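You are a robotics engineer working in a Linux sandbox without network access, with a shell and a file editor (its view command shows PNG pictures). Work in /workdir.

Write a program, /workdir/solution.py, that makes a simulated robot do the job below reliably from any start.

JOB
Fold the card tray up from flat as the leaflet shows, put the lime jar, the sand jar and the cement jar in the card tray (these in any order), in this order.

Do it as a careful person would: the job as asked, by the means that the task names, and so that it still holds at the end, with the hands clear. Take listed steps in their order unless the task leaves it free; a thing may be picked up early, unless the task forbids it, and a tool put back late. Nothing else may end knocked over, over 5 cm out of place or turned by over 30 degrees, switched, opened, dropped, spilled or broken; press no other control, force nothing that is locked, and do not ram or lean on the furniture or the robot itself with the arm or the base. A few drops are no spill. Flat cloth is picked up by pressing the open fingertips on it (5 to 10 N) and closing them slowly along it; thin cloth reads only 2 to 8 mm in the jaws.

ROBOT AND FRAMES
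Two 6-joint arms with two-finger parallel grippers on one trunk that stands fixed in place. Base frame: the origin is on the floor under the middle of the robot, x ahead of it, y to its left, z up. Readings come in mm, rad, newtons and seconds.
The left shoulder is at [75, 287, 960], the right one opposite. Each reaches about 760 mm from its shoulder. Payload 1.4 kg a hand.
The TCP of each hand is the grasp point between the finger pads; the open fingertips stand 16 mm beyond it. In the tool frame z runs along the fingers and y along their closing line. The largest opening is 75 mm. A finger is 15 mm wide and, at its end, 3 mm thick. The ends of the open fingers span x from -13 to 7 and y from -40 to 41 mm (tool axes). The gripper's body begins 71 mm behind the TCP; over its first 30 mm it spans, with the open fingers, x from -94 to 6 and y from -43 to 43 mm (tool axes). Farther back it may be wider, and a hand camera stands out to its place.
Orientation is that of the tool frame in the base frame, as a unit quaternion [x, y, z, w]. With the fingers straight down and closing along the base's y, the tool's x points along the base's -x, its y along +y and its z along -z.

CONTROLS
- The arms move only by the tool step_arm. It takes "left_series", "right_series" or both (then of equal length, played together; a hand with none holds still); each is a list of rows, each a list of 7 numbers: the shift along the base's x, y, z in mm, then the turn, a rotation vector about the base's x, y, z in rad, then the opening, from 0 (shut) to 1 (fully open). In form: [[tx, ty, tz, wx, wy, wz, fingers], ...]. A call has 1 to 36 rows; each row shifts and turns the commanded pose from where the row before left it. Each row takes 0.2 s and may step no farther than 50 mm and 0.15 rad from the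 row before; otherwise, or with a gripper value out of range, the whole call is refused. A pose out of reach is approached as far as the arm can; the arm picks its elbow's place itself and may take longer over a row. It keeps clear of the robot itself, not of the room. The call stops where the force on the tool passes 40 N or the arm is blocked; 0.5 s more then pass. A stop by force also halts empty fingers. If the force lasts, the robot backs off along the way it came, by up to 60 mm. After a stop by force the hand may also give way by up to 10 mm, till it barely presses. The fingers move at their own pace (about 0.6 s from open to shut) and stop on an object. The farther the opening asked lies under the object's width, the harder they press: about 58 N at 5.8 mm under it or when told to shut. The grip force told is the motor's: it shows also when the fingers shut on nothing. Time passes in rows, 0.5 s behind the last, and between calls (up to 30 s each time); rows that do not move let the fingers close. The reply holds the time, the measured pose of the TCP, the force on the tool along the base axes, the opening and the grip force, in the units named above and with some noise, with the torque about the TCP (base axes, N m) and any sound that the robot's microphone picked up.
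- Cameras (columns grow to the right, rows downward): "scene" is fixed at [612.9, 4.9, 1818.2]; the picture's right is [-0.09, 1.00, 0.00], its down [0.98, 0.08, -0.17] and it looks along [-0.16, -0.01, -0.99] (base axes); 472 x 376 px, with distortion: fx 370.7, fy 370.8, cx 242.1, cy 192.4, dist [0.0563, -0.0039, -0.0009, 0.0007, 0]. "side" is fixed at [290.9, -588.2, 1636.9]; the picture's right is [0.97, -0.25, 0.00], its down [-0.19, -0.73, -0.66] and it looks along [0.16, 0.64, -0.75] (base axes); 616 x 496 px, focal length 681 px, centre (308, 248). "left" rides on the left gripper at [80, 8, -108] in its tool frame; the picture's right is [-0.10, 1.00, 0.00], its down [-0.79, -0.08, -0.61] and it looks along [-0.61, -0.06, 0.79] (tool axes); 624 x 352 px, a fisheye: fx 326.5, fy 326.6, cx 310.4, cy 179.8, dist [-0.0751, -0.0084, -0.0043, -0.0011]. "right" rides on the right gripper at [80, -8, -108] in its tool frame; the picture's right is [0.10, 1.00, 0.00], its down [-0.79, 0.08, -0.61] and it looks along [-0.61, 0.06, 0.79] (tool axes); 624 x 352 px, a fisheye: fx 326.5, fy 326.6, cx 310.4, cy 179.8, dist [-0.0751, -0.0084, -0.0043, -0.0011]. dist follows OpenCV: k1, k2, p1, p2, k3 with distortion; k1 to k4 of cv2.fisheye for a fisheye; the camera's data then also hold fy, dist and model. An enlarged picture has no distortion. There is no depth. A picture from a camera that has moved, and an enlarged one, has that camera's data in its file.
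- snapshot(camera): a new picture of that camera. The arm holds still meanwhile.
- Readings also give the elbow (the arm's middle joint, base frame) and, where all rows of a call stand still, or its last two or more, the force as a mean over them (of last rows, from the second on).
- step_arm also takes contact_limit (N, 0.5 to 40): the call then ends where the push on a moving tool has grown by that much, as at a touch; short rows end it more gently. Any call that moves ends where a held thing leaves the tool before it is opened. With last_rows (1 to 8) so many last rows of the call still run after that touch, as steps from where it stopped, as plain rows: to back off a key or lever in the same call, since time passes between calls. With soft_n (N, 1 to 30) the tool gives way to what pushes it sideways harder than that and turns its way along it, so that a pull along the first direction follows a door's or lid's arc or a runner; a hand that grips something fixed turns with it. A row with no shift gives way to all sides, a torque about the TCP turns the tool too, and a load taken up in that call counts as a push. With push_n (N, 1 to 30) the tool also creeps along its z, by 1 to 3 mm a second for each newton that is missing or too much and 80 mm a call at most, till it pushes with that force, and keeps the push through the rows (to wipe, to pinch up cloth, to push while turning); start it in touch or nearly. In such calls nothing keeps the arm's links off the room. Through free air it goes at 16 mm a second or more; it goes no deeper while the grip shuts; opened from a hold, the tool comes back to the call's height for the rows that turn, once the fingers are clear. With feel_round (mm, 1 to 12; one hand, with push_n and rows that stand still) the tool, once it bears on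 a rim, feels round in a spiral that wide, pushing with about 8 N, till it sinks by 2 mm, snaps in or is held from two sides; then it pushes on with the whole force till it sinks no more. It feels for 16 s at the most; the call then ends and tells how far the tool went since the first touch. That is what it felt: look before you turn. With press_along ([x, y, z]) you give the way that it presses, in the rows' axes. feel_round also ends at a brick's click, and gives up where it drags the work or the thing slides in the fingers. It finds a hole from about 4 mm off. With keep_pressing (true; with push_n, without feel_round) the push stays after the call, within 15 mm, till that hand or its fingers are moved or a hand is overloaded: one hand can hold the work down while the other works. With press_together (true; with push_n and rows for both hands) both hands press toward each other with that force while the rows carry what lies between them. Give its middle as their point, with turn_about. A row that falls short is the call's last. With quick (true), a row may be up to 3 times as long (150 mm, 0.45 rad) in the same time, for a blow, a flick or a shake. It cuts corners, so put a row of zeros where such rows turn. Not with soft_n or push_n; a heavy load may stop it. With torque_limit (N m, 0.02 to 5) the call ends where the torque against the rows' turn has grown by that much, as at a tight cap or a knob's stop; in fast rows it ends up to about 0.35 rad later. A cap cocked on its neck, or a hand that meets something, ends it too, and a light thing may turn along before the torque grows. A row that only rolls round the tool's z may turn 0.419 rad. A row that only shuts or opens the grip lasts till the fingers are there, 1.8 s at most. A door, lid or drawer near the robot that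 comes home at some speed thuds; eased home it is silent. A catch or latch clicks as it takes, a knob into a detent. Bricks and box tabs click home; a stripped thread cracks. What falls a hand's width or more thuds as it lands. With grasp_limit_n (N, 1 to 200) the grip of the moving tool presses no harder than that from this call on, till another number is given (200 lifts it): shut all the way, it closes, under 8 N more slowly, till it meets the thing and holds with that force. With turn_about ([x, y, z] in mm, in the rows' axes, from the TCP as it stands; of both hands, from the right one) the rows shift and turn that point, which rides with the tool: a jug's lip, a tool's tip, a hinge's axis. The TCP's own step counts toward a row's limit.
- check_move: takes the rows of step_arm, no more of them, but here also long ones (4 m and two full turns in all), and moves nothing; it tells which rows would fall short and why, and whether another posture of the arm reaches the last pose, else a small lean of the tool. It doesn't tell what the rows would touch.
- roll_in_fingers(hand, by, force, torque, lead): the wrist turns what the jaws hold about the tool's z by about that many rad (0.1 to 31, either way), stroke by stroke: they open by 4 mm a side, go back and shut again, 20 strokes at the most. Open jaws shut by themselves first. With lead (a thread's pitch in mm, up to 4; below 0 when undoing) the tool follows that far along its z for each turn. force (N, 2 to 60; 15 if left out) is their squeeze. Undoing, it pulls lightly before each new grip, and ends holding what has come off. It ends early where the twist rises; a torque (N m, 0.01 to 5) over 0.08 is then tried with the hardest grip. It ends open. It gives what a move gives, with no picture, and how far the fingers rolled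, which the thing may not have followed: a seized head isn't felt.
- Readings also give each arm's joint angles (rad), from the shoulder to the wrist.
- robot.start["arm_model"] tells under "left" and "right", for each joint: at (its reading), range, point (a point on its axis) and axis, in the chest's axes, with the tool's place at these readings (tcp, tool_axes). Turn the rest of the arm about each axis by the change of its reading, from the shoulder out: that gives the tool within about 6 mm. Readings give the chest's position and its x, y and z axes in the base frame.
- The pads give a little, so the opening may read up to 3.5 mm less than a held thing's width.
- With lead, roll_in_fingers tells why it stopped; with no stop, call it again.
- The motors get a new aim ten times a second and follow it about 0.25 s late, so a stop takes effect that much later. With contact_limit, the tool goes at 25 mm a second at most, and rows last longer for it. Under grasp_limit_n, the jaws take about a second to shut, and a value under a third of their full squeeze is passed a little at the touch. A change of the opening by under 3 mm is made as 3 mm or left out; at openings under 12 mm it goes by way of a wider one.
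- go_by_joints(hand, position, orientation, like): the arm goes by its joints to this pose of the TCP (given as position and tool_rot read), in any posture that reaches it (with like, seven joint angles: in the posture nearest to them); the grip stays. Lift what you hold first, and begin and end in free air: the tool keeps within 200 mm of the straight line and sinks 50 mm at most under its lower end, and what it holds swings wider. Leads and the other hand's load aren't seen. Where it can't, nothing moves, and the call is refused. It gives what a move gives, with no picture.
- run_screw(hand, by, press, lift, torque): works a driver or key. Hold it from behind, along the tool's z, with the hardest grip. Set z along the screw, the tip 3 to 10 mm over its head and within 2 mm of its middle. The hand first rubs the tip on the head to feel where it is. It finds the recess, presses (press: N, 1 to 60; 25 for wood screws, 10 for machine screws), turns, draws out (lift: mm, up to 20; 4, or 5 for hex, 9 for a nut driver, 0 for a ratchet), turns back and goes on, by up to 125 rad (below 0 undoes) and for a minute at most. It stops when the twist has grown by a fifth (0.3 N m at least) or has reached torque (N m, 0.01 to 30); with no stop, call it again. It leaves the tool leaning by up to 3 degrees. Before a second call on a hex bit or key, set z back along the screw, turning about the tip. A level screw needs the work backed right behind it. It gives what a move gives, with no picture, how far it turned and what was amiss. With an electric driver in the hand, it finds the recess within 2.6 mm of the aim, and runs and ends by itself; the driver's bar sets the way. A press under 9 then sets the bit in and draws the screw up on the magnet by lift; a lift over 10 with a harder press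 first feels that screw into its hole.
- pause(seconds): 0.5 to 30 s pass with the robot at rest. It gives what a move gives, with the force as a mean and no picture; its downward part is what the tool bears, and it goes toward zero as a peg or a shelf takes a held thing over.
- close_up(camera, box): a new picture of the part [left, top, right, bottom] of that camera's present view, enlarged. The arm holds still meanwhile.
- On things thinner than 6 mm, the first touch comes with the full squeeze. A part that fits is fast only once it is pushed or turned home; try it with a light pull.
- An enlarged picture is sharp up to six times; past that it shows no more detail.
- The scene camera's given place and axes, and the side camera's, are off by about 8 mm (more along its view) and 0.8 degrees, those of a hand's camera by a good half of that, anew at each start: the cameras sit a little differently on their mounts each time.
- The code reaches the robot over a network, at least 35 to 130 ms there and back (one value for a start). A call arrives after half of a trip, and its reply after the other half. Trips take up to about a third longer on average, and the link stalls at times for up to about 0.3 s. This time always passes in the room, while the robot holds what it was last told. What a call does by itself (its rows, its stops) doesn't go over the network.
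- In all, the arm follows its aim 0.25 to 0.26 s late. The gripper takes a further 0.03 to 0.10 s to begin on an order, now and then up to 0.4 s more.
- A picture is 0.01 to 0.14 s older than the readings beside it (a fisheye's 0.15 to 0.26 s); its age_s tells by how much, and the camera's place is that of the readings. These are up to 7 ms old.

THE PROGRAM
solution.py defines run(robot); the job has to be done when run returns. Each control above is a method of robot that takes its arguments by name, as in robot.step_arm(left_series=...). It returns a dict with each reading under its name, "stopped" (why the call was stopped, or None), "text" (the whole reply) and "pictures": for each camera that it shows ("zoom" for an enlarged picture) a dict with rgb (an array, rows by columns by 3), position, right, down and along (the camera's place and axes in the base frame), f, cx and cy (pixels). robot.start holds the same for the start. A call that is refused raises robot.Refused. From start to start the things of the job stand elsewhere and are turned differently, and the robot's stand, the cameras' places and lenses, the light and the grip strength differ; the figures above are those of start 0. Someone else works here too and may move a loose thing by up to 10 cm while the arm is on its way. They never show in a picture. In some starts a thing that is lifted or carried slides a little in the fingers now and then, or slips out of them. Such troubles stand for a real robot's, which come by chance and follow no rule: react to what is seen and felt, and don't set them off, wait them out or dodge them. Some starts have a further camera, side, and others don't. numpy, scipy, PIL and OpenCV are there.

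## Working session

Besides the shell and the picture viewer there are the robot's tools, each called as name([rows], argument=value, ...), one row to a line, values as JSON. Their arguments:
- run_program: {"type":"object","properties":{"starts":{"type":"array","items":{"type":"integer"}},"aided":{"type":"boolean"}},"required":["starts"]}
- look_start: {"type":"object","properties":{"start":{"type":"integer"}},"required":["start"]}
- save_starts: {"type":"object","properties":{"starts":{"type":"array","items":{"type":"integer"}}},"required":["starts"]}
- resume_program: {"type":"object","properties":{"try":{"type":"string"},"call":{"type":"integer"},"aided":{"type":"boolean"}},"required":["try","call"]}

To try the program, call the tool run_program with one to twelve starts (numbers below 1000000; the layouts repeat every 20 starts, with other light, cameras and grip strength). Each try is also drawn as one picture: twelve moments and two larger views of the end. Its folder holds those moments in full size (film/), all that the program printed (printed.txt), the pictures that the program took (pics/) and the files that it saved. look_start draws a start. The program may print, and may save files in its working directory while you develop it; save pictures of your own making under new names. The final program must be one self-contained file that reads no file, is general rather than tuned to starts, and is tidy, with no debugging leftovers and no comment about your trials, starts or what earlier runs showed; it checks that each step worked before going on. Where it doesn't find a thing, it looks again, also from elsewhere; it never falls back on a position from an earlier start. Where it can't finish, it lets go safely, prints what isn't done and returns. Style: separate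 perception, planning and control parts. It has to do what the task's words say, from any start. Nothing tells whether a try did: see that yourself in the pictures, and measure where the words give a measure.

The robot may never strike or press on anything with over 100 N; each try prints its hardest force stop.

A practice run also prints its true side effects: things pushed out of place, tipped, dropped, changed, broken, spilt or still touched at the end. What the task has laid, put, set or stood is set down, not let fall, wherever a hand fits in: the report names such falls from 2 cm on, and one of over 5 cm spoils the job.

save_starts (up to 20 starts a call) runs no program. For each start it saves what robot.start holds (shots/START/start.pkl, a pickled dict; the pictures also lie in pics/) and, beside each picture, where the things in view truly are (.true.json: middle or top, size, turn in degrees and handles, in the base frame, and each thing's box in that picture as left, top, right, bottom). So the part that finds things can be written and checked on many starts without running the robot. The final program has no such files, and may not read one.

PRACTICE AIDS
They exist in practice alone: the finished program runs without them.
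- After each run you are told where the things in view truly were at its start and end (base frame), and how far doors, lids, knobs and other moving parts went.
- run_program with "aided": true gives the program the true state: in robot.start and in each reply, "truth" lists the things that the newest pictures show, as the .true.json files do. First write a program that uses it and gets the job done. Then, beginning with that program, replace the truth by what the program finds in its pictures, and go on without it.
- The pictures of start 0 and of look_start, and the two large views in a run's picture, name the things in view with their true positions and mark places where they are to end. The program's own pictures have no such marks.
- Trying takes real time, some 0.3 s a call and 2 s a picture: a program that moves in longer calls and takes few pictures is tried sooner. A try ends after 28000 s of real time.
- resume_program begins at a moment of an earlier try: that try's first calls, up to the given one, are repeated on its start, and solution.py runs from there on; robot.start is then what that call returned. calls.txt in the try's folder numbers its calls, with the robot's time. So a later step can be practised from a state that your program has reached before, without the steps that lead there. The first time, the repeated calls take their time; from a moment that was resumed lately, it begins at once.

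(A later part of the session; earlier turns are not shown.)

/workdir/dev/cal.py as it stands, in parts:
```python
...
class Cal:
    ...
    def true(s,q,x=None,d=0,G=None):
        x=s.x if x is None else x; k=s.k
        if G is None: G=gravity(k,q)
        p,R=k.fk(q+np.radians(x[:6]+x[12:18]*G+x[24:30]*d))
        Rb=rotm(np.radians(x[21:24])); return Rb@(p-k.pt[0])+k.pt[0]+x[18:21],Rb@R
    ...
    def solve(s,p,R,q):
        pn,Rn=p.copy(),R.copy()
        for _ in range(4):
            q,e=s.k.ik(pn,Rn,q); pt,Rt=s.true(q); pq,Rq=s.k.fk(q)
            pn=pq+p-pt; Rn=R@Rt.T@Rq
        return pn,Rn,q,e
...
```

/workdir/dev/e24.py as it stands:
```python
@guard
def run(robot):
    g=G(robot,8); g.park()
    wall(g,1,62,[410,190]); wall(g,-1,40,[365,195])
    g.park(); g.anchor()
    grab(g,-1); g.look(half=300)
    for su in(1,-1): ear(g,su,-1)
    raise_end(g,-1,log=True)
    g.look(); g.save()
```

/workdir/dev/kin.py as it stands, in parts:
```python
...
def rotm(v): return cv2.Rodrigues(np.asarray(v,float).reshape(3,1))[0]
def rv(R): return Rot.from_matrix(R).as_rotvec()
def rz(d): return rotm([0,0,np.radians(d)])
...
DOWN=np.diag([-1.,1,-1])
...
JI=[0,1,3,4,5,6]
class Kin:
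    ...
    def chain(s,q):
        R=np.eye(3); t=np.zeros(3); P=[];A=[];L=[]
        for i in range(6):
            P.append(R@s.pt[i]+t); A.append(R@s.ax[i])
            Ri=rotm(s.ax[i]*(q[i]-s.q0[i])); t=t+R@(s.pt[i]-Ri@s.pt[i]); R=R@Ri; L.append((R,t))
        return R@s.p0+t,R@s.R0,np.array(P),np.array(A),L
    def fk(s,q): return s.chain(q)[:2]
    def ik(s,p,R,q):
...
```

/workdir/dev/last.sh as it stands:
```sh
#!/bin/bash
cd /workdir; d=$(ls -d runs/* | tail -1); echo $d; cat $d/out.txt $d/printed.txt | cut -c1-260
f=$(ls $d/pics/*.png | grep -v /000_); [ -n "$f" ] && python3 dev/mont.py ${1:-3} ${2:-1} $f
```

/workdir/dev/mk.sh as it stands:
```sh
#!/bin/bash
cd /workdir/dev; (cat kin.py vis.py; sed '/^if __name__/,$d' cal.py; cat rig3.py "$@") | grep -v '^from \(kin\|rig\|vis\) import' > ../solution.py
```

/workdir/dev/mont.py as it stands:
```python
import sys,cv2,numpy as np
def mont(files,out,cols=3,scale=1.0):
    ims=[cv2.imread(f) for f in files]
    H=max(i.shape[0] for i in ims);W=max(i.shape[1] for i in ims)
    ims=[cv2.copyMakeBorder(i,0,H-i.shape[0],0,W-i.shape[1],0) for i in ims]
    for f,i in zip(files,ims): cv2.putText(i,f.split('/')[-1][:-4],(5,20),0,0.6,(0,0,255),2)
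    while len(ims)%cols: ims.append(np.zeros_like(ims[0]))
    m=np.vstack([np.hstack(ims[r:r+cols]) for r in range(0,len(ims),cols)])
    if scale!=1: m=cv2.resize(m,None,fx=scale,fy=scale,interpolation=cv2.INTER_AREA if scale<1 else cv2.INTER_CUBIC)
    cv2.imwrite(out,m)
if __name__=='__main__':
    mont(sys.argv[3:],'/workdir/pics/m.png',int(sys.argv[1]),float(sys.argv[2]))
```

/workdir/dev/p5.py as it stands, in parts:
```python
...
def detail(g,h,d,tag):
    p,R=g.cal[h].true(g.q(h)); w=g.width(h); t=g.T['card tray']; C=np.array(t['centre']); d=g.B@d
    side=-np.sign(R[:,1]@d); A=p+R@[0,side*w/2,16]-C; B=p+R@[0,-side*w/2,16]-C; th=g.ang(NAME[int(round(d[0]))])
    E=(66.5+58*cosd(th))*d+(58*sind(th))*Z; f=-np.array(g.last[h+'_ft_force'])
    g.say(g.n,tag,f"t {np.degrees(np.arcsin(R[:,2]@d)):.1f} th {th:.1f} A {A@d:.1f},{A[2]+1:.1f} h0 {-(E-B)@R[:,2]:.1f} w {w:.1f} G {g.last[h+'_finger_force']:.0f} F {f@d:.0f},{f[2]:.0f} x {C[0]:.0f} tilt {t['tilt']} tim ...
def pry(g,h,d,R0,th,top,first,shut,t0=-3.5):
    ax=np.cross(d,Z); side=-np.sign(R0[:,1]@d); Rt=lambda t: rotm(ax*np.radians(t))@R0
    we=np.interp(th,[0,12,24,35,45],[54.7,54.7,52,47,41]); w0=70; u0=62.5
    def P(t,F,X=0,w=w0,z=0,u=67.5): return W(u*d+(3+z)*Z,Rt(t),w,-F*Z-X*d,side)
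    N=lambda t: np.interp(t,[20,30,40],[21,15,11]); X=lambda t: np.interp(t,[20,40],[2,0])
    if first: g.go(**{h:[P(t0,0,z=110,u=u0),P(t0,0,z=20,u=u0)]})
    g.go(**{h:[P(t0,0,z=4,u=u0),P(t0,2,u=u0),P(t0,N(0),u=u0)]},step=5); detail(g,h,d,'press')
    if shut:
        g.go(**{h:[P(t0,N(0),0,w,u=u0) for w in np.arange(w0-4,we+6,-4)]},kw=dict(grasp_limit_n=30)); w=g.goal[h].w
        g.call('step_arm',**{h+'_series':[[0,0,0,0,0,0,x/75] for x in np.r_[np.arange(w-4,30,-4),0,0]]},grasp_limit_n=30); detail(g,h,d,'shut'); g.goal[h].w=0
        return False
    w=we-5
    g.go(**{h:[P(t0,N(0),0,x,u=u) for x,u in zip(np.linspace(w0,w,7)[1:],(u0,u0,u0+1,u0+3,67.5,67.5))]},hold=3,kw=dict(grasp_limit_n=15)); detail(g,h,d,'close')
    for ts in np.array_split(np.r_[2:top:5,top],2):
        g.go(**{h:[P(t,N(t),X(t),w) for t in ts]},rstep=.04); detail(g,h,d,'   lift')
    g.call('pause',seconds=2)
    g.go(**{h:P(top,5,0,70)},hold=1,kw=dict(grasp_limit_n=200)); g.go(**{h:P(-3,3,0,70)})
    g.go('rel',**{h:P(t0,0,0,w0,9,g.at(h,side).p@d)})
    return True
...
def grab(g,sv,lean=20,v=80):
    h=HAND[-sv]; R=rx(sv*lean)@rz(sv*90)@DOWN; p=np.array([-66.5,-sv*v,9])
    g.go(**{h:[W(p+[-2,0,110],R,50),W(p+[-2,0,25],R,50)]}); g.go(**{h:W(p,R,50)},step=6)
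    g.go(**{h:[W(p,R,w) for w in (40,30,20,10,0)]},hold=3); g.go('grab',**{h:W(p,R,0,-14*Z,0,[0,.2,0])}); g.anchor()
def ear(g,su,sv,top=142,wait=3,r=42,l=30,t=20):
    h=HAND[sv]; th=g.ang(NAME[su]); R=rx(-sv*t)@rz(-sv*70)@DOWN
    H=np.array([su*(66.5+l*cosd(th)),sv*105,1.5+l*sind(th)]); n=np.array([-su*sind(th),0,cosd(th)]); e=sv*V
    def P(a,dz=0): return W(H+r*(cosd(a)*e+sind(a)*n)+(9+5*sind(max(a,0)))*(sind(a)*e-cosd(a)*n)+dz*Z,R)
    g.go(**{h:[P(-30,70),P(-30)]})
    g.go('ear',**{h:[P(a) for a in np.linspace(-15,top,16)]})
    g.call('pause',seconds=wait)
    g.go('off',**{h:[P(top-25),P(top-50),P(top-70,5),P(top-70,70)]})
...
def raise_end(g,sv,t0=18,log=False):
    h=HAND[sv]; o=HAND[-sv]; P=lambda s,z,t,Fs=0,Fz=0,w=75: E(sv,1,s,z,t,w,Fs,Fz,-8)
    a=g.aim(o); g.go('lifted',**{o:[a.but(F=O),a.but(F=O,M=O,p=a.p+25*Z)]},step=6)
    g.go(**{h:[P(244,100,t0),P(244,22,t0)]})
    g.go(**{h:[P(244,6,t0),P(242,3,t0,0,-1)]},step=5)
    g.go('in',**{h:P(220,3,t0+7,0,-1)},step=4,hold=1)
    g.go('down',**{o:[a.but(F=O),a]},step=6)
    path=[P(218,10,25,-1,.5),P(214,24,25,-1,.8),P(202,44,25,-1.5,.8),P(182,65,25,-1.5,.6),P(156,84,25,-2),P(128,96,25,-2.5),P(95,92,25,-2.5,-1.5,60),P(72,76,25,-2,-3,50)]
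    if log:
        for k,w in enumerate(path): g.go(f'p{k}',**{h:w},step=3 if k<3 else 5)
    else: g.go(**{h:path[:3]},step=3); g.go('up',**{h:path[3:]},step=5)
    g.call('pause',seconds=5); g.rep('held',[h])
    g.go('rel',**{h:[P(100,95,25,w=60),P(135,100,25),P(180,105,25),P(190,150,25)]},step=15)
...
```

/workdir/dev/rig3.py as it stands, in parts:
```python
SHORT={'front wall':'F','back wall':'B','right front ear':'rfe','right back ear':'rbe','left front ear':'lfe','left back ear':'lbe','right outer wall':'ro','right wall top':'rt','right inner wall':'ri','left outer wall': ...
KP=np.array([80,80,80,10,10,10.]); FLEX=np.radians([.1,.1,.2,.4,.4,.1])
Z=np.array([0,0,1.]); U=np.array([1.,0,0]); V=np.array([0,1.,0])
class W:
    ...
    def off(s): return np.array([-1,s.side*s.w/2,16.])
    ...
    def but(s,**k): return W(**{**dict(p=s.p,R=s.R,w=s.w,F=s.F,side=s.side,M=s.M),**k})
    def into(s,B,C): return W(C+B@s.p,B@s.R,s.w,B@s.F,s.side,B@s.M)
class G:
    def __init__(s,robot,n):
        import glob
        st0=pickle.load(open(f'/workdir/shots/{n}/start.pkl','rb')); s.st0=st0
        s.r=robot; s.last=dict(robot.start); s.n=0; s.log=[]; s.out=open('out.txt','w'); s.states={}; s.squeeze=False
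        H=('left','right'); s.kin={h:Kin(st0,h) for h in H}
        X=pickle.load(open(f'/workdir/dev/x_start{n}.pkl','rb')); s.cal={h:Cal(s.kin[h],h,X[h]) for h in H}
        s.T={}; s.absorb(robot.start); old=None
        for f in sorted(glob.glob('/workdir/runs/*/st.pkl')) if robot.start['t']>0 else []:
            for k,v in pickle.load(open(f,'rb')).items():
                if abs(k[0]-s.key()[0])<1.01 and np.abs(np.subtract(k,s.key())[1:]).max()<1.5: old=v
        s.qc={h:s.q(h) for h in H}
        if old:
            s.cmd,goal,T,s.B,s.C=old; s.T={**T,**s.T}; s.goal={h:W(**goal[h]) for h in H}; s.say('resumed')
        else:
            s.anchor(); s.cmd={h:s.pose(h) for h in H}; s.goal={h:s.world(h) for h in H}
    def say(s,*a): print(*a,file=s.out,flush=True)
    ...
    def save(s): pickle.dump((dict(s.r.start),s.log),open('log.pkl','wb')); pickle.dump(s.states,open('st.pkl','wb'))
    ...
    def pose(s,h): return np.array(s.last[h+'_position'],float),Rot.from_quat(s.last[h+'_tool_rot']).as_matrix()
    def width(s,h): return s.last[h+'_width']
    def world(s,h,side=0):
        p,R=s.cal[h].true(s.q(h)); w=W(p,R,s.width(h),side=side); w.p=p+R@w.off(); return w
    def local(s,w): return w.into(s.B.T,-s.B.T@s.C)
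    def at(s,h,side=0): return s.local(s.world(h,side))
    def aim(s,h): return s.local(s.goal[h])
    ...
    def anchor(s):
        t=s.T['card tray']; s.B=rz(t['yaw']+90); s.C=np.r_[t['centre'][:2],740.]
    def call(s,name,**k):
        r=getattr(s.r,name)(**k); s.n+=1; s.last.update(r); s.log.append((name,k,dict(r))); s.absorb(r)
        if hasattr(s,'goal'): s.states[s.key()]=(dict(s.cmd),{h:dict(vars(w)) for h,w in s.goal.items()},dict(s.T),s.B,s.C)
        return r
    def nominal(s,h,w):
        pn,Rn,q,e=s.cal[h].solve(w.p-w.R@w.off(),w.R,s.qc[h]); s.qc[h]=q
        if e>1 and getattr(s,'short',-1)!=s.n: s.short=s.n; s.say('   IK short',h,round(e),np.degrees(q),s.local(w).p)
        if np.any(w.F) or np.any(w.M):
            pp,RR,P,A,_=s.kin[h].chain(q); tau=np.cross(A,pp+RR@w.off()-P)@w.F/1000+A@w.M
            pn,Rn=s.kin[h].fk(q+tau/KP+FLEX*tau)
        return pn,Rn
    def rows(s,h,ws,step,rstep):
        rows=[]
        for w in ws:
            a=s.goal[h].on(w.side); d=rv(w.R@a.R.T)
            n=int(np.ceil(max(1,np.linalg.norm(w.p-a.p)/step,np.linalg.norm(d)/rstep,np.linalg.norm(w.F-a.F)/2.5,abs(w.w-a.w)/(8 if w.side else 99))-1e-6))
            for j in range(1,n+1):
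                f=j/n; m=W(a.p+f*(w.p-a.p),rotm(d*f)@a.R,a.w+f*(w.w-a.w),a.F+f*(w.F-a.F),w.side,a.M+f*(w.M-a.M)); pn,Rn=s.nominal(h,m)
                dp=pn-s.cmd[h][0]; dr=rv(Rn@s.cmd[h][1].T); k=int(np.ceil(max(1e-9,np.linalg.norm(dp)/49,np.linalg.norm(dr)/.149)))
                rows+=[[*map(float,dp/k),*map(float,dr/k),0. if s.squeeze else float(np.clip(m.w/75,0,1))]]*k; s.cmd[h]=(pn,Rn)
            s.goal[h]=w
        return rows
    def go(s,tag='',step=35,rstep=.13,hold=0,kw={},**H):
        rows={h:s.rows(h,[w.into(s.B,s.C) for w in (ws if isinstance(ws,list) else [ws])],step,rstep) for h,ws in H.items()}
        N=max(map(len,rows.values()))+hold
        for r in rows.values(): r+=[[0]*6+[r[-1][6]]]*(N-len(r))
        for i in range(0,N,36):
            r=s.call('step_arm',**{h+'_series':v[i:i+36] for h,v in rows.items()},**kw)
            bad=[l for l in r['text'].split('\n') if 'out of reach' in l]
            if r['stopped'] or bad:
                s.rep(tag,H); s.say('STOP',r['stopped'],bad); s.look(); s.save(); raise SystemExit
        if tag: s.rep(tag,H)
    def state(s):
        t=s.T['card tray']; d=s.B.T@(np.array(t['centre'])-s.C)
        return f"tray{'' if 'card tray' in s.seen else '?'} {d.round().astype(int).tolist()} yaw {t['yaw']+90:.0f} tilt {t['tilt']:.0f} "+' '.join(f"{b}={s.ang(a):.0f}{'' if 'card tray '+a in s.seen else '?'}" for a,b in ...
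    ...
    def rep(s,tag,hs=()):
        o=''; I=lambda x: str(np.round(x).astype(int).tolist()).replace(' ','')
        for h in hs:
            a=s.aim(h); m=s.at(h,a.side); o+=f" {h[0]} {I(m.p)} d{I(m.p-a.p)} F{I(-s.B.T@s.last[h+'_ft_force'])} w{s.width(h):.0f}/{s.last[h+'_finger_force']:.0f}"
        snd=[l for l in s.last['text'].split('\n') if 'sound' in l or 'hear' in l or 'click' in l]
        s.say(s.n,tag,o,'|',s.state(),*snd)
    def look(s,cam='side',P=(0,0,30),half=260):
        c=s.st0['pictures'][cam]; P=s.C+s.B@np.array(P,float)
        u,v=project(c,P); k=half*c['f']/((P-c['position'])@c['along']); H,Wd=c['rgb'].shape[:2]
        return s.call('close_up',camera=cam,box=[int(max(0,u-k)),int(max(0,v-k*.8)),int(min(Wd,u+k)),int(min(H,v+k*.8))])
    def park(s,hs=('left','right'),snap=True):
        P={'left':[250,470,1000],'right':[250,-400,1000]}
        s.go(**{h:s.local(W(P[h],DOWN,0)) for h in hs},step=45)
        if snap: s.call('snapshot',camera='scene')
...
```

run_program(starts=[0,5], aided=true)

```text
start 0: the program ran to its end; ended at 96 s after 60 calls; force stops 0; side effects: none; picture: runs/044_start0/film.png
truly, at the start (base frame, mm): card tray middle [418.0, 129.0, 741.0], turned -87.0 degrees; lime jar middle [477.0, -167.0, 777.0], turned -102.0 degrees; card tray inside top [422.0, 129.0, 743.0], turned -87.0 degrees; sand jar middle [557.0, -183.0, 777.0], turned -102.0 degrees; cement jar middle [637.0, -199.0, 777.0], turned -102.0 degrees; card tray front wall middle [322.0, 124.0, 741.0], turned to 0.0 degrees (shut 90.0, open 0.0); card tray right front ear middle [331.0, -11.0, 741.0], turned to 0.0 degrees (shut 90.0, open 0.0); card tray left front ear middle [317.0, 258.0, 741.0], turned to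 0.0 degrees (shut 90.0, open 0.0); card tray right outer wall middle [425.0, -9.0, 741.0], turned to 0.0 degrees (shut 90.0, open 0.0); card tray left outer wall middle [411.0, 266.0, 741.0], turned to 0.0 degrees (shut 90.0, open 0.0); card tray right wall top middle [427.0, -41.0, 741.0], turned to 0.0 degrees (shut 90.0, open 0.0); card tray left wall top middle [409.0, 298.0, 741.0], turned to 0.0 degrees (shut 90.0, open 0.0); card tray right inner wall middle [428.0, -73.0, 741.0], turned to 0.0 degrees (shut 90.0, open 0.0); card tray back wall middle [514.0, 133.0, 741.0], turned to 0.0 degrees (shut 90.0, open 0.0); card tray left inner wall middle [408.0, 330.0, 741.0], turned to 0.0 degrees (shut 90.0, open 0.0); card tray right back ear middle [519.0, -1.0, 741.0], turned to 0.0 degrees (shut 90.0, open 0.0)
truly, at the end (base frame, mm): card tray middle [418.0, 129.0, 741.0], turned -87.0 degrees; lime jar middle [477.0, -167.0, 777.0], turned -102.0 degrees; card tray inside top [422.0, 129.0, 743.0], turned -87.0 degrees; sand jar middle [557.0, -183.0, 777.0], turned -102.0 degrees; cement jar middle [637.0, -199.0, 777.0], turned -102.0 degrees; card tray left front ear middle [317.0, 258.0, 741.0], turned to 0.0 degrees (shut 90.0, open 0.0); card tray right inner wall middle [428.0, -73.0, 741.0], turned to 0.0 degrees (shut 90.0, open 0.0); card tray left outer wall middle [411.0, 266.0, 741.0], turned to 0.0 degrees (shut 90.0, open 0.0); card tray left wall top middle [409.0, 298.0, 741.0], turned to 0.0 degrees (shut 90.0, open 0.0); card tray right wall top middle [427.0, -41.0, 741.0], turned to 0.0 degrees (shut 90.0, open 0.0); card tray left inner wall middle [408.0, 330.0, 741.0], turned to 0.0 degrees (shut 90.0, open 0.0); card tray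 front wall middle [322.0, 124.0, 741.0], turned to 0.0 degrees (shut 90.0, open 0.0); card tray right front ear middle [331.0, -11.0, 741.0], turned to 0.0 degrees (shut 90.0, open 0.0); card tray right outer wall middle [425.0, -9.0, 741.0], turned to 0.0 degrees (shut 90.0, open 0.0); card tray left back ear middle [505.0, 268.0, 741.0], turned to 0.0 degrees (shut 90.0, open 0.0); jar tray middle [557.0, -183.0, 745.0], turned -102.0 degrees
truly, parts that move: card tray front wall turns from 90 (shut) to 0 (open) degrees: 0 at the start, 0 to 0 on the way, 0 at the end; card tray right front ear turns from 90 (shut) to 0 (open) degrees: 0 at the start, 0 to 0 on the way, 0 at the end; card tray left front ear turns from 90 (shut) to 0 (open) degrees: 0 at the start, 0 to 0 on the way, 0 at the end; card tray right outer wall turns from 90 (shut) to 0 (open) degrees: 0 at the start, 0 to 0 on the way, 0 at the end; card tray left outer wall turns from 90 (shut) to 0 (open) degrees: 0 at the start, 0 to 0 on the way, 0 at the end; card tray right wall top turns from 90 (shut) to 0 (open) degrees: 0 at the start, 0 to 0 on the way, 0 at the end; card tray left wall top turns from 90 (shut) to 0 (open) degrees: 0 at the start, 0 to 0 on the way, 0 at the end; card tray right inner wall turns from 90 (shut) to 0 (open) degrees: 0 at the start, 0 to 0 on the way, 0 at the end

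start 5: the program ran to its end; ended at 95 s after 60 calls; force stops 0; side effects: none; picture: runs/044_start5/film.png
truly, at the start (base frame, mm): card tray middle [365.0, 230.0, 741.0], turned -90.0 degrees; lime jar middle [537.0, -98.0, 777.0], turned 82.0 degrees; card tray inside top [369.0, 230.0, 743.0], turned -90.0 degrees; sand jar middle [456.0, -86.0, 777.0], turned 82.0 degrees; cement jar middle [375.0, -74.0, 777.0], turned 82.0 degrees; card tray front wall middle [269.0, 230.0, 741.0], turned to 0.0 degrees (shut 90.0, open 0.0); card tray right front ear middle [271.0, 95.0, 741.0], turned to 0.0 degrees (shut 90.0, open 0.0); card tray right outer wall middle [365.0, 92.0, 741.0], turned to 0.0 degrees (shut 90.0, open 0.0); card tray right wall top middle [365.0, 60.0, 741.0], turned to 0.0 degrees (shut 90.0, open 0.0); card tray right inner wall middle [365.0, 28.0, 741.0], turned to 0.0 degrees (shut 90.0, open 0.0); card tray left front ear middle [271.0, 365.0, 741.0], turned to 0.0 degrees (shut 90.0, open 0.0); card tray back wall middle [461.0, 230.0, 741.0], turned to 0.0 degrees (shut 90.0, open 0.0); card tray right back ear middle [459.0, 95.0, 741.0], turned to 0.0 degrees (shut 90.0, open 0.0); card tray left outer wall middle [365.0, 368.0, 741.0], turned to 0.0 degrees (shut 90.0, open 0.0); card tray left wall top middle [365.0, 400.0, 741.0], turned to 0.0 degrees (shut 90.0, open 0.0); card tray left back ear middle [459.0, 365.0, 741.0], turned to 0.0 degrees (shut 90.0, open 0.0)
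truly, at the end (base frame, mm): card tray middle [365.0, 230.0, 741.0], turned -90.0 degrees; lime jar middle [537.0, -98.0, 777.0], turned 82.0 degrees; card tray inside top [369.0, 230.0, 743.0], turned -90.0 degrees; sand jar middle [456.0, -86.0, 777.0], turned 82.0 degrees; cement jar middle [375.0, -74.0, 777.0], turned 82.0 degrees; jar tray middle [456.0, -86.0, 745.0], turned 82.0 degrees; card tray front wall middle [269.0, 230.0, 741.0], turned to 0.0 degrees (shut 90.0, open 0.0); card tray back wall middle [461.0, 230.0, 741.0], turned to 0.0 degrees (shut 90.0, open 0.0); card tray right outer wall middle [365.0, 92.0, 741.0], turned to 0.0 degrees (shut 90.0, open 0.0); card tray left outer wall middle [365.0, 368.0, 741.0], turned to 0.0 degrees (shut 90.0, open 0.0); card tray right front ear middle [271.0, 95.0, 741.0], turned to 0.0 degrees (shut 90.0, open 0.0); card tray left front ear middle [271.0, 365.0, 741.0], turned to 0.0 degrees (shut 90.0, open 0.0); card tray right back ear middle [459.0, 95.0, 741.0], turned to 0.0 degrees (shut 90.0, open 0.0); card tray right wall top middle [365.0, 60.0, 741.0], turned to 0.0 degrees (shut 90.0, open 0.0); card tray left back ear middle [459.0, 365.0, 741.0], turned to 0.0 degrees (shut 90.0, open 0.0); card tray left wall top middle [365.0, 400.0, 741.0], turned to 0.0 degrees (shut 90.0, open 0.0)
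truly, parts that move: card tray front wall turns from 90 (shut) to 0 (open) degrees: 0 at the start, 0 to 0 on the way, 0 at the end; card tray right front ear turns from 90 (shut) to 0 (open) degrees: 0 at the start, 0 to 0 on the way, 0 at the end; card tray right outer wall turns from 90 (shut) to 0 (open) degrees: 0 at the start, 0 to 0 on the way, 0 at the end; card tray right wall top turns from 90 (shut) to 0 (open) degrees: 0 at the start, 0 to 0 on the way, 0 at the end; card tray right inner wall turns from 90 (shut) to 0 (open) degrees: 0 at the start, 0 to 0 on the way, 0 at the end; card tray left front ear turns from 90 (shut) to 0 (open) degrees: 0 at the start, 0 to 0 on the way, 0 at the end; card tray back wall turns from 90 (shut) to 0 (open) degrees: 0 at the start, 0 to 0 on the way, 0 at the end; card tray right back ear turns from 90 (shut) to 0 (open) degrees: 0 at the start, 0 to 0 on the way, 0 at the end
```

```bash
cd /workdir/dev; cat > t11.py <<'E'
from cal import *
import sys,glob,os
np.set_printoptions(precision=2)
for run in sys.argv[1:]:
  st,log=pickle.load(open(f'../runs/{run}/log.pkl','rb'))
  for h in('left','right'):
    k=Kin(st,h); p=np.array(st[h+'_position'],float); R=Rot.from_quat(st[h+'_tool_rot']).as_matrix(); q=np.array(st[h+'_joint angles'])[JI]; Q=[];M=[];I=[]
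    for n,(name,kw,r) in enumerate(log,1):
        for row in kw.get(h+'_series',[]):
            p=p+row[:3]; R=rotm(row[3:6])@R; q,_=k.ik(p,R,q); Q.append(np.degrees(q))
        I.append(len(Q)-1); M.append(np.degrees(np.array(r[h+'_joint angles'])[JI]))
    Q=np.array(Q); M=np.array(M); best=[]
    for j in range(6):
        o=[]
        for f in np.arange(0.05,1,.05):
            x=Q[0,j]; S=[]
            for c in Q[:,j]: x=np.clip(x,c-f,c+f); S.append(x)
            e=M[:,j]-np.array(S)[I]; o.append((e.std(),f,e.mean()))
        best.append(min(o))
    best=np.array(best); print(run,h,'f',best[:,1],'res',best[:,0],'mean',best[:,2],'raw',(Q[I]-M).std(0))
E
python3 t11.py 044_start0 044_start5
```

```text
044_start0 left f [0.15 0.35 0.3  0.25 0.25 0.2 ] res [0.11 0.18 0.3  0.32 0.14 0.17] mean [-0.06  0.29 -0.25  0.13  0.14 -0.01] raw [0.18 0.38 0.4  0.39 0.28 0.27]
044_start0 right f [0.1  0.45 0.4  0.25 0.3  0.3 ] res [0.18 0.21 0.33 0.21 0.15 0.2 ] mean [-0.09  0.07  0.28 -0.44 -0.01 -0.05] raw [0.21 0.48 0.5  0.32 0.32 0.33]
044_start5 left f [0.1  0.35 0.25 0.15 0.25 0.2 ] res [0.12 0.2  0.35 0.28 0.15 0.15] mean [-0.    0.21 -0.27  0.23  0.12  0.01] raw [0.16 0.37 0.42 0.32 0.28 0.25]
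044_start5 right f [0.1  0.4  0.45 0.4  0.25 0.25] res [0.14 0.41 0.74 0.58 0.13 0.24] mean [ 0.   -0.62  1.45 -1.27  0.12 -0.06] raw [0.18 0.56 0.86 0.69 0.27 0.32]
```

```bash
cd /workdir/dev; cat > t12.py <<'E'
from cal import *
import sys
np.set_printoptions(precision=1)
run,h=sys.argv[1:3]
st,log=pickle.load(open(f'../runs/{run}/log.pkl','rb'))
k=Kin(st,h); p=np.array(st[h+'_position'],float); R=Rot.from_quat(st[h+'_tool_rot']).as_matrix()
q=np.array(st[h+'_joint angles'])[JI]; pp,RR=k.fk(q); print(p,pp-p,np.degrees(rv(RR@R.T)))
for n,(name,kw,r) in enumerate(log[:45],1):
    for row in kw.get(h+'_series',[]): p=p+row[:3]; R=rotm(row[3:6])@R
    pm=np.array(r[h+'_position']); Rm=Rot.from_quat(r[h+'_tool_rot']).as_matrix(); q=np.array(r[h+'_joint angles'])[JI]; pp,RR=k.fk(q)
    if n%3==1: print(n,p.round(),'cmd-meas',p-pm,np.degrees(rv(R@Rm.T)),'fk-meas',pp-pm,np.degrees(rv(RR@Rm.T)))
E
python3 t12.py 044_start5 right
```

```text
[ 287.5 -425.9  992.7] [-0.1 -0.1  0. ] [-0. -0.  0.]
1 [ 389. -142.  903.] cmd-meas [-0.4  1.5 -0.5] [0.3 0.2 0.1] fk-meas [-0.7  0.4 -0.1] [-0.   0.2  0. ]
4 [ 388. -173.  891.] cmd-meas [ 0.2 -1.6  1.5] [ 0.1 -0.5  0.4] fk-meas [-0.6 -0.1 -0.4] [-0.   0.2  0. ]
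7 [ 416. -163.  921.] cmd-meas [-0.3  1.  -0.4] [-0.3  0.1  0.4] fk-meas [ 0.1 -0.3 -0.3] [-0.  -0.  -0.1]
10 [ 401. -159.  934.] cmd-meas [-2.6 -1.   4.1] [-0.1  0.3  0. ] fk-meas [-0.  -0.2 -0.2] [-0. -0.  0.]
13 [ 341. -171.  866.] cmd-meas [0.6 1.6 2.8] [0.3 0.4 0.5] fk-meas [0.4 0.1 0.1] [-0. -0.  0.]
16 [ 372. -127.  905.] cmd-meas [3.3 0.9 2.4] [-0.4  0.6 -0. ] fk-meas [0.1 0.2 0.1] [-0.  -0.1  0. ]
19 [ 346. -194.  930.] cmd-meas [2.  1.1 4.2] [ 0.1  0.4 -0. ] fk-meas [0.5 0.  0.2] [ 0.1 -0.   0. ]
22 [ 397. -137.  924.] cmd-meas [2.6 0.2 1.6] [-0.5  0.8 -0.1] fk-meas [ 0.3 -0.2 -0.1] [ 0. -0. -0.]
25 [ 374. -153.  870.] cmd-meas [ 1.4 -0.5  4.3] [0.2 0.4 0.2] fk-meas [-0.3  0.5 -0.3] [-0.   0.1  0. ]
28 [ 415. -184.  901.] cmd-meas [ 2.4 -0.9  3. ] [-0.5  0.5 -0. ] fk-meas [-0.1 -0.1  0.3] [-0.1  0.  -0. ]
31 [ 386. -185.  938.] cmd-meas [3.3 0.8 6.7] [ 0.5  0.2 -0.8] fk-meas [-0.   0.1  0.2] [ 0. -0. -0.]
34 [ 348. -200.  886.] cmd-meas [0.9 1.6 4. ] [ 0.3  0.2 -0.1] fk-meas [0.  0.2 0.1] [-0.1 -0.1 -0.1]
37 [ 358. -144.  916.] cmd-meas [3.1 1.7 2.5] [-0.6  0.8 -0. ] fk-meas [-0.4  0.2 -0.1] [0.1 0.  0. ]
40 [ 345. -138.  926.] cmd-meas [1.  1.6 3.9] [-0.2 -0.1 -0.4] fk-meas [ 0.2 -0.   0.4] [-0. -0. -0.]
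43 [ 388. -159.  927.] cmd-meas [3.2 1.4 2. ] [-0.2  1.1  0.1] fk-meas [-0.2  0.  -0.5] [-0.   0.1 -0. ]
```

```bash
cd /workdir/dev; python3 - <<'E'
s=open('rig3.py').read()
s=s.replace("FLEX=np.radians([.1,.1,.2,.4,.4,.1])","FLEX=np.radians([.13,.06,.14,.35,.42,.3]); FRIC=np.radians([.15,.38,.33,.22,.26,.23])")
s=s.replace("s.qc={h:s.q(h) for h in H}\n","s.qc={h:s.q(h) for h in H}; s.b={h:np.zeros(6) for h in H}; s.tau={h:np.zeros(6) for h in H}\n")
s=s.replace("p,R=s.cal[h].true(s.q(h)); w=W(p,R,s.width(h),side=side)","p,R=s.cal[h].true(s.q(h)-FLEX*s.tau[h]); w=W(p,R,s.width(h),side=side)")
a=s.index("    def nominal"); b=s.index("    def rows")
s=s[:a]+'''    def nominal(s,h,w):
        pn,Rn,q,e=s.cal[h].solve(w.p-w.R@w.off(),w.R,s.qc[h]); s.b[h]=np.clip(s.b[h]+(q-s.qc[h])/np.radians(.2),-1,1); s.qc[h]=q
        if e>1 and getattr(s,'short',-1)!=s.n: s.short=s.n; s.say('   IK short',h,round(e),np.degrees(q),s.local(w).p)
        pp,RR,P,A,_=s.kin[h].chain(q); tau=s.tau[h]=np.cross(A,pp+RR@w.off()-P)@w.F/1000+A@w.M
        return s.kin[h].fk(q+tau/KP+FLEX*tau+FRIC*s.b[h])
    def hover(s,tag='',**H):
        s.go(tag,hold=1,**H)
        for h in H:
            if h in s.cmd: s.cmd[h]=s.kin[h].fk(s.q(h)+FRIC*s.b[h])
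'''+s[b:]
open('rig3.py','w').write(s)
s=open('p5.py').read()
s=s.replace("p,R=g.cal[h].true(g.q(h));","p,R=g.cal[h].true(g.q(h)-FLEX*g.tau[h]);")
s=s.replace("if first: g.go(**{h:[P(t0,0,z=110,u=u0),P(t0,0,z=20,u=u0)]})","if first: g.hover(**{h:[P(t0,0,z=110,u=u0),P(t0,0,z=20,u=u0)]})")
s=s.replace("t0=-3.5","t0=-4").replace("grasp_limit_n=15","grasp_limit_n=17").replace("th>32","th>28")
s=s.replace("g.go(**{h:[W(p+[-2,0,110],R,50),W(p+[-2,0,25],R,50)]})","g.hover(**{h:[W(p+[-2,0,110],R,50),W(p+[-2,0,70],R,50)]}); g.go(**{h:W(p+[-2,0,25],R,50)})")
s=s.replace("g.go(**{h:[P(-30,70),P(-30)]})","g.hover(**{h:[P(-30,70),P(-30)]})")
s=s.replace("g.go(**{h:[P(244,100,t0),P(244,22,t0)]})","g.hover(**{h:[P(244,100,t0),P(244,22,t0)]})")
open('p5.py','w').write(s)
E
bash mk.sh p5.py e24.py; cd ..; python3 dev/dry.py 8
```

```text
(no output)
```

run_program(starts=[8], aided=true)

```text
start 8: the program ran to its end; ended at 54 s after 24 calls; force stops 0; side effects: keep box back is still touched; picture: runs/045_start8/film.png
truly, at the start (base frame, mm): card tray middle [365.0, 180.0, 741.0], turned -90.0 degrees; lime jar middle [323.0, -140.0, 777.0], turned -90.0 degrees; card tray inside top [369.0, 180.0, 743.0], turned -90.0 degrees; sand jar middle [405.0, -140.0, 777.0], turned -90.0 degrees; cement jar middle [487.0, -140.0, 777.0], turned -90.0 degrees; jar tray middle [405.0, -140.0, 745.0], turned -90.0 degrees; card tray front wall middle [269.0, 180.0, 741.0], turned to 0.0 degrees (shut 90.0, open 0.0); card tray right inner wall middle [365.0, -22.0, 741.0], turned to 0.0 degrees (shut 90.0, open 0.0); card tray right front ear middle [271.0, 45.0, 741.0], turned to 0.0 degrees (shut 90.0, open 0.0); card tray right wall top middle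 [365.0, 10.0, 741.0], turned to 0.0 degrees (shut 90.0, open 0.0); card tray right outer wall middle [365.0, 42.0, 741.0], turned to 0.0 degrees (shut 90.0, open 0.0); card tray back wall middle [461.0, 180.0, 741.0], turned to 0.0 degrees (shut 90.0, open 0.0); card tray left front ear middle [271.0, 315.0, 741.0], turned to 0.0 degrees (shut 90.0, open 0.0); card tray left outer wall middle [365.0, 318.0, 741.0], turned to 0.0 degrees (shut 90.0, open 0.0); card tray right back ear middle [459.0, 45.0, 741.0], turned to 0.0 degrees (shut 90.0, open 0.0); card tray left wall top middle [365.0, 350.0, 741.0], turned to 0.0 degrees (shut 90.0, open 0.0)
truly, at the end (base frame, mm): card tray middle [374.0, 180.0, 741.0], turned -90.0 degrees; lime jar middle [323.0, -140.0, 777.0], turned -90.0 degrees; card tray inside top [378.0, 180.0, 743.0], turned -90.0 degrees; sand jar middle [405.0, -140.0, 777.0], turned -90.0 degrees; cement jar middle [487.0, -140.0, 777.0], turned -90.0 degrees; card tray back wall middle [452.0, 180.0, 769.0], turned to 68.3 degrees (shut 90.0, open 0.0); card tray left back ear middle [451.0, 315.0, 767.0], turned to 0.0 degrees (shut 90.0, open 0.0); card tray right back ear middle [451.0, 45.0, 767.0], turned to 0.0 degrees (shut 90.0, open 0.0); card tray left outer wall middle [374.0, 318.0, 742.0], turned to 0.1 degrees (shut 90.0, open 0.0); card tray right outer wall middle [374.0, 43.0, 742.0], turned to 0.1 degrees (shut 90.0, open 0.0); card tray front wall middle [279.0, 180.0, 742.0], turned to 0.1 degrees (shut 90.0, open 0.0); card tray left wall top middle [374.0, 350.0, 742.0], turned to -0.0 degrees (shut 90.0, open 0.0); card tray right wall top middle [375.0, 10.0, 742.0], turned to -0.0 degrees (shut 90.0, open 0.0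); card tray left inner wall middle [374.0, 382.0, 742.0], turned to -0.0 degrees (shut 90.0, open 0.0); card tray left front ear middle [280.0, 315.0, 742.0], turned to 0.0 degrees (shut 90.0, open 0.0); card tray right inner wall middle [375.0, -22.0, 742.0], turned to -0.0 degrees (shut 90.0, open 0.0)
truly, parts that move: card tray front wall turns from 90 (shut) to 0 (open) degrees: 0 at the start, 0 to 0.1 on the way, 0.1 at the end; card tray right inner wall turns from 90 (shut) to 0 (open) degrees: 0 at the start, 0 to 0 on the way, -0 at the end; card tray right front ear turns from 90 (shut) to 0 (open) degrees: 0 at the start, 0 to 0 on the way, 0 at the end; card tray right wall top turns from 90 (shut) to 0 (open) degrees: 0 at the start, 0 to 0 on the way, -0 at the end; card tray right outer wall turns from 90 (shut) to 0 (open) degrees: 0 at the start, 0 to 0.2 on the way, 0.1 at the end; card tray back wall turns from 90 (shut) to 0 (open) degrees: 0 at the start, 0 to 68.4 on the way, 68.3 at the end; card tray left front ear turns from 90 (shut) to 0 (open) degrees: 0 at the start, 0 to 0 on the way, 0 at the end; card tray left outer wall turns from 90 (shut) to 0 (open) degrees: 0 at the start, 0 to 0.2 on the way, 0.1 at the end
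```

```bash
cd /workdir; bash dev/last.sh 2 1 | grep -v ' rel \| press '
```

```text
runs/045_start8
5 close t -1.6 th 0.2 A 71.9,2.6 h0 0.1 w 54.7 G 14 F -2,-19 x 367 tilt 0 time 11.9
6    lift t 18.5 th 20.1 A 71.1,4.8 h0 -0.4 w 54.7 G 14 F -8,-18 x 366 tilt 0 time 14.9
7    lift t 30.5 th 32.5 A 68.5,4.5 h0 0.0 w 54.2 G 14 F -6,-13 x 366 tilt 0 time 17.0
13 close t -1.6 th 12.7 A 71.2,2.6 h0 12.6 w 54.7 G 13 F -2,-20 x 368 tilt 0 time 29.3
14    lift t 23.3 th 38.3 A 69.4,4.6 h0 12.9 w 53.6 G 14 F -5,-18 x 368 tilt 0 time 33.4
15    lift t 39.2 th 55.0 A 68.7,6.4 h0 13.1 w 51.6 G 11 F -4,-11 x 368 tilt 0 time 36.0
21 close t -1.5 th 27.4 A 70.9,3.2 h0 25.7 w 49.3 G 13 F 0,-20 x 372 tilt 0 time 47.9
22    lift t 22.9 th 54.9 A 67.7,4.5 h0 28.1 w 47.3 G 10 F -8,-16 x 372 tilt 0 time 51.5
23   l [79,-3,12] d[11,-3,9] F[-1,-1,-2] w46/3 | tray [6, 0, 1] yaw 0 tilt 0 B=68
STOP stopped in row 9 (left hand): the held thing left the tool; the commanded pose is now the measured one []
```

```bash
cd /workdir/dev; python3 - <<'E'
s=open('p5.py').read()
s=s.replace("""    for ts in np.array_split(np.r_[2:top:5,top],2):
        g.go(**{h:[P(t,N(t),X(t),w) for t in ts]},rstep=.04); detail(g,h,d,'   lift')
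    g.call('pause',seconds=2)
""","""    g.squeeze=True; w=g.width(h)
    g.go(**{h:[P(t,N(t),X(t),w) for t in np.r_[2:top:5,top]]},rstep=.04,kw=dict(grasp_limit_n=14)); detail(g,h,d,'   lift')
    g.call('pause',seconds=2); g.squeeze=False
""")
open('p5.py','w').write(s)
E
bash mk.sh p5.py e24.py; cd ..; python3 dev/dry.py 8
```

```text
(no output)
```

run_program(starts=[8], aided=true)

```text
start 8: the program ran to its end; ended at 11 s after 6 calls; force stops 1, the hardest at 40 N; side effects: keep box back is still touched; picture: runs/046_start8/film.png
truly, at the start (base frame, mm): card tray middle [365.0, 180.0, 741.0], turned -90.0 degrees; lime jar middle [323.0, -140.0, 777.0], turned -90.0 degrees; card tray inside top [369.0, 180.0, 743.0], turned -90.0 degrees; sand jar middle [405.0, -140.0, 777.0], turned -90.0 degrees; cement jar middle [487.0, -140.0, 777.0], turned -90.0 degrees; jar tray middle [405.0, -140.0, 745.0], turned -90.0 degrees; card tray front wall middle [269.0, 180.0, 741.0], turned to 0.0 degrees (shut 90.0, open 0.0); card tray right inner wall middle [365.0, -22.0, 741.0], turned to 0.0 degrees (shut 90.0, open 0.0); card tray right front ear middle [271.0, 45.0, 741.0], turned to 0.0 degrees (shut 90.0, open 0.0); card tray right wall top middle [365.0, 10.0, 741.0], turned to 0.0 degrees (shut 90.0, open 0.0); card tray right outer wall middle [365.0, 42.0, 741.0], turned to 0.0 degrees (shut 90.0, open 0.0); card tray back wall middle [461.0, 180.0, 741.0], turned to 0.0 degrees (shut 90.0, open 0.0); card tray left front ear middle [271.0, 315.0, 741.0], turned to 0.0 degrees (shut 90.0, open 0.0); card tray left outer wall middle [365.0, 318.0, 741.0], turned to 0.0 degrees (shut 90.0, open 0.0); card tray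 right back ear middle [459.0, 45.0, 741.0], turned to 0.0 degrees (shut 90.0, open 0.0); card tray left wall top middle [365.0, 350.0, 741.0], turned to 0.0 degrees (shut 90.0, open 0.0)
truly, at the end (base frame, mm): card tray middle [367.0, 180.0, 741.0], turned -90.0 degrees; lime jar middle [323.0, -140.0, 777.0], turned -90.0 degrees; card tray inside top [371.0, 180.0, 743.0], turned -90.0 degrees; sand jar middle [405.0, -140.0, 777.0], turned -90.0 degrees; cement jar middle [487.0, -140.0, 777.0], turned -90.0 degrees; card tray back wall middle [462.0, 180.0, 742.0], turned to 0.1 degrees (shut 90.0, open 0.0); card tray left back ear middle [461.0, 315.0, 742.0], turned to 0.0 degrees (shut 90.0, open 0.0); card tray right back ear middle [461.0, 45.0, 742.0], turned to 0.0 degrees (shut 90.0, open 0.0); card tray left outer wall middle [367.0, 318.0, 742.0], turned to 0.0 degrees (shut 90.0, open 0.0); card tray right outer wall middle [367.0, 43.0, 742.0], turned to 0.1 degrees (shut 90.0, open 0.0); card tray front wall middle [271.0, 180.0, 742.0], turned to -0.0 degrees (shut 90.0, open 0.0); card tray left wall top middle [367.0, 350.0, 742.0], turned to -0.0 degrees (shut 90.0, open 0.0); card tray right wall top middle [367.0, 10.0, 742.0], turned to -0.0 degrees (shut 90.0, open 0.0); card tray left inner wall middle [367.0, 382.0, 742.0], turned to -0.0 degrees (shut 90.0, open 0.0); card tray right inner wall middle [367.0, -22.0, 742.0], turned to -0.0 degrees (shut 90.0, open 0.0); card tray left front ear middle [272.0, 315.0, 742.0], turned to 0.0 degrees (shut 90.0, open 0.0)
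truly, parts that move: card tray front wall turns from 90 (shut) to 0 (open) degrees: 0 at the start, 0 to 0 on the way, -0 at the end; card tray right inner wall turns from 90 (shut) to 0 (open) degrees: 0 at the start, 0 to 0 on the way, -0 at the end; card tray right front ear turns from 90 (shut) to 0 (open) degrees: 0 at the start, 0 to 0 on the way, 0 at the end; card tray right wall top turns from 90 (shut) to 0 (open) degrees: 0 at the start, 0 to 0 on the way, -0 at the end; card tray right outer wall turns from 90 (shut) to 0 (open) degrees: 0 at the start, 0 to 0.1 on the way, 0.1 at the end; card tray back wall turns from 90 (shut) to 0 (open) degrees: 0 at the start, 0 to 0.1 on the way, 0.1 at the end; card tray left front ear turns from 90 (shut) to 0 (open) degrees: 0 at the start, 0 to 0 on the way, 0 at the end; card tray left outer wall turns from 90 (shut) to 0 (open) degrees: 0 at the start, 0 to 0 on the way, 0 at the end
```

```bash
cd /workdir; bash dev/last.sh 2 1 | grep -v ' rel \| press '
```

```text
runs/046_start8
5   l [75,-2,8] d[7,-2,5] F[-2,0,-1] w56/0 | tray [2, 0, 1] yaw 0 tilt 0 
STOP stopped in row 5 (left hand): the force on the tool passed its limit at 40 N (the readings are from after the stop); the commanded pose is now the measured one []
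```

```bash
cd /workdir/dev; python3 - <<'E'
s=open('rig3.py').read()
s=s.replace("s.rep(tag,H); s.say('STOP',r['stopped'],bad); s.look(); s.save(); raise SystemExit","""s.rep(tag,H); s.say('STOP',(r['stopped'] or '')[:90],bad)
                if s.soft:
                    for h in H: s.tau[h]=np.zeros(6); s.cmd[h]=s.pose(h); s.goal[h]=s.world(h); s.qc[h]=s.q(h); s.b[h]=np.zeros(6)
                    s.squeeze=False; raise Stop
                s.look(); s.save(); raise SystemExit""")
s=s.replace("class G:\n","class Stop(Exception): pass\nclass G:\n    soft=False\n")
open('rig3.py','w').write(s)
E
cat > e28.py <<'E'
@guard
def run(robot):
    g=G(robot,8); g.park(); g.soft=True; h='left'; d=U; R0=rz(-90)@DOWN
    ax=np.cross(d,Z); side=-np.sign(R0[:,1]@d); Rt=lambda t: rotm(ax*np.radians(t))@R0; w0=70; t0=-4
    def P(t,F,X=0,w=w0,z=0,u=67.5): return W(u*d+(3+z)*Z,Rt(t),w,-F*Z-X*d,side)
    g.go(**{h:P(t0,0,z=100)})
    for N,lim,u0 in[(N,lim,u0) for N,lim in((7,7),(10,7),(14,7),(14,12),(21,7)) for u0 in(58,61,64)]:
        try:
            g.hover(**{h:[P(t0,0,z=30,u=u0),P(t0,0,z=20,u=u0)]})
            g.go(**{h:[P(t0,0,z=4,u=u0),P(t0,2,u=u0),P(t0,N,u=u0)]},step=5); a=g.at(h,side).p[0]
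            g.go(**{h:[P(t0,N,0,x,u=u) for x,u in zip(np.linspace(w0,50,7)[1:],(u0,u0,u0+1,u0+3,66,67.5))]},hold=4,kw=dict(grasp_limit_n=lim)); w1=g.width(h),g.last[h+'_finger_force']
            g.go(**{h:P(t0,N,0,50)},hold=4,kw=dict(grasp_limit_n=14)); w2=g.width(h),g.last[h+'_finger_force']
            g.say(N,lim,u0,round(a,1),w1,w2,g.state())
            g.go(**{h:P(t0,0,0,70)},kw=dict(grasp_limit_n=200))
        except Stop: g.say(N,lim,u0,'stop'); a=g.aim(h); g.go(**{h:a.but(w=70,p=a.p+10*Z)},kw=dict(grasp_limit_n=200))
        g.anchor()
    g.go(**{h:P(t0,0,z=100)}); g.save()
E
bash mk.sh p5.py e28.py; cd ..; python3 dev/dry.py 8
```

```text
(no output)
```

run_program(starts=[8], aided=true)

```text
start 8: the program ran to its end; ended at 152 s after 79 calls; force stops 0; side effects: none; picture: runs/047_start8/film.png
truly, at the start (base frame, mm): card tray middle [365.0, 180.0, 741.0], turned -90.0 degrees; lime jar middle [323.0, -140.0, 777.0], turned -90.0 degrees; card tray inside top [369.0, 180.0, 743.0], turned -90.0 degrees; sand jar middle [405.0, -140.0, 777.0], turned -90.0 degrees; cement jar middle [487.0, -140.0, 777.0], turned -90.0 degrees; jar tray middle [405.0, -140.0, 745.0], turned -90.0 degrees; card tray front wall middle [269.0, 180.0, 741.0], turned to 0.0 degrees (shut 90.0, open 0.0); card tray right inner wall middle [365.0, -22.0, 741.0], turned to 0.0 degrees (shut 90.0, open 0.0); card tray right front ear middle [271.0, 45.0, 741.0], turned to 0.0 degrees (shut 90.0, open 0.0); card tray right wall top middle [365.0, 10.0, 741.0], turned to 0.0 degrees (shut 90.0, open 0.0); card tray right outer wall middle [365.0, 42.0, 741.0], turned to 0.0 degrees (shut 90.0, open 0.0); card tray back wall middle [461.0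, 180.0, 741.0], turned to 0.0 degrees (shut 90.0, open 0.0); card tray left front ear middle [271.0, 315.0, 741.0], turned to 0.0 degrees (shut 90.0, open 0.0); card tray left outer wall middle [365.0, 318.0, 741.0], turned to 0.0 degrees (shut 90.0, open 0.0); card tray right back ear middle [459.0, 45.0, 741.0], turned to 0.0 degrees (shut 90.0, open 0.0); card tray left wall top middle [365.0, 350.0, 741.0], turned to 0.0 degrees (shut 90.0, open 0.0)
truly, at the end (base frame, mm): card tray middle [344.0, 180.0, 742.0], turned -92.0 degrees; lime jar middle [323.0, -140.0, 777.0], turned -90.0 degrees; card tray inside top [348.0, 180.0, 743.0], turned -92.0 degrees; sand jar middle [405.0, -140.0, 777.0], turned -90.0 degrees; cement jar middle [487.0, -140.0, 777.0], turned -90.0 degrees; card tray back wall middle [439.0, 177.0, 742.0], turned to 0.0 degrees (shut 90.0, open 0.0); card tray left back ear middle [442.0, 312.0, 742.0], turned to 0.1 degrees (shut 90.0, open 0.0); card tray right back ear middle [434.0, 42.0, 742.0], turned to 0.2 degrees (shut 90.0, open 0.0); card tray left outer wall middle [348.0, 317.0, 742.0], turned to 0.1 degrees (shut 90.0, open 0.0); card tray right outer wall middle [340.0, 42.0, 742.0], turned to 0.0 degrees (shut 90.0, open 0.0); card tray left wall top middle [349.0, 350.0, 742.0], turned to -0.0 degrees (shut 90.0, open 0.0); card tray front wall middle [248.0, 182.0, 742.0], turned to -0.0 degrees (shut 90.0, open 0.0); card tray right wall top middle [339.0, 10.0, 742.0], turned to -0.0 degrees (shut 90.0, open 0.0); card tray left inner wall middle [350.0, 381.0, 742.0], turned to -0.0 degrees (shut 90.0, open 0.0); card tray right inner wall middle [338.0, -22.0, 742.0], turned to -0.0 degrees (shut 90.0, open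 0.0); card tray leaflet middle [716.0, 211.0, 873.0], turned -105.0 degrees
truly, parts that move: card tray front wall turns from 90 (shut) to 0 (open) degrees: 0 at the start, 0 to 0 on the way, -0 at the end; card tray right inner wall turns from 90 (shut) to 0 (open) degrees: 0 at the start, 0 to 0 on the way, -0 at the end; card tray right front ear turns from 90 (shut) to 0 (open) degrees: 0 at the start, 0 to 0 on the way, 0 at the end; card tray right wall top turns from 90 (shut) to 0 (open) degrees: 0 at the start, 0 to 0 on the way, -0 at the end; card tray right outer wall turns from 90 (shut) to 0 (open) degrees: 0 at the start, 0 to 0.1 on the way, 0 at the end; card tray back wall turns from 90 (shut) to 0 (open) degrees: 0 at the start, 0 to 0.7 on the way, 0 at the end; card tray left front ear turns from 90 (shut) to 0 (open) degrees: 0 at the start, 0 to 0.1 on the way, 0.1 at the end; card tray left outer wall turns from 90 (shut) to 0 (open) degrees: 0 at the start, 0 to 0.2 on the way, 0.1 at the end
```

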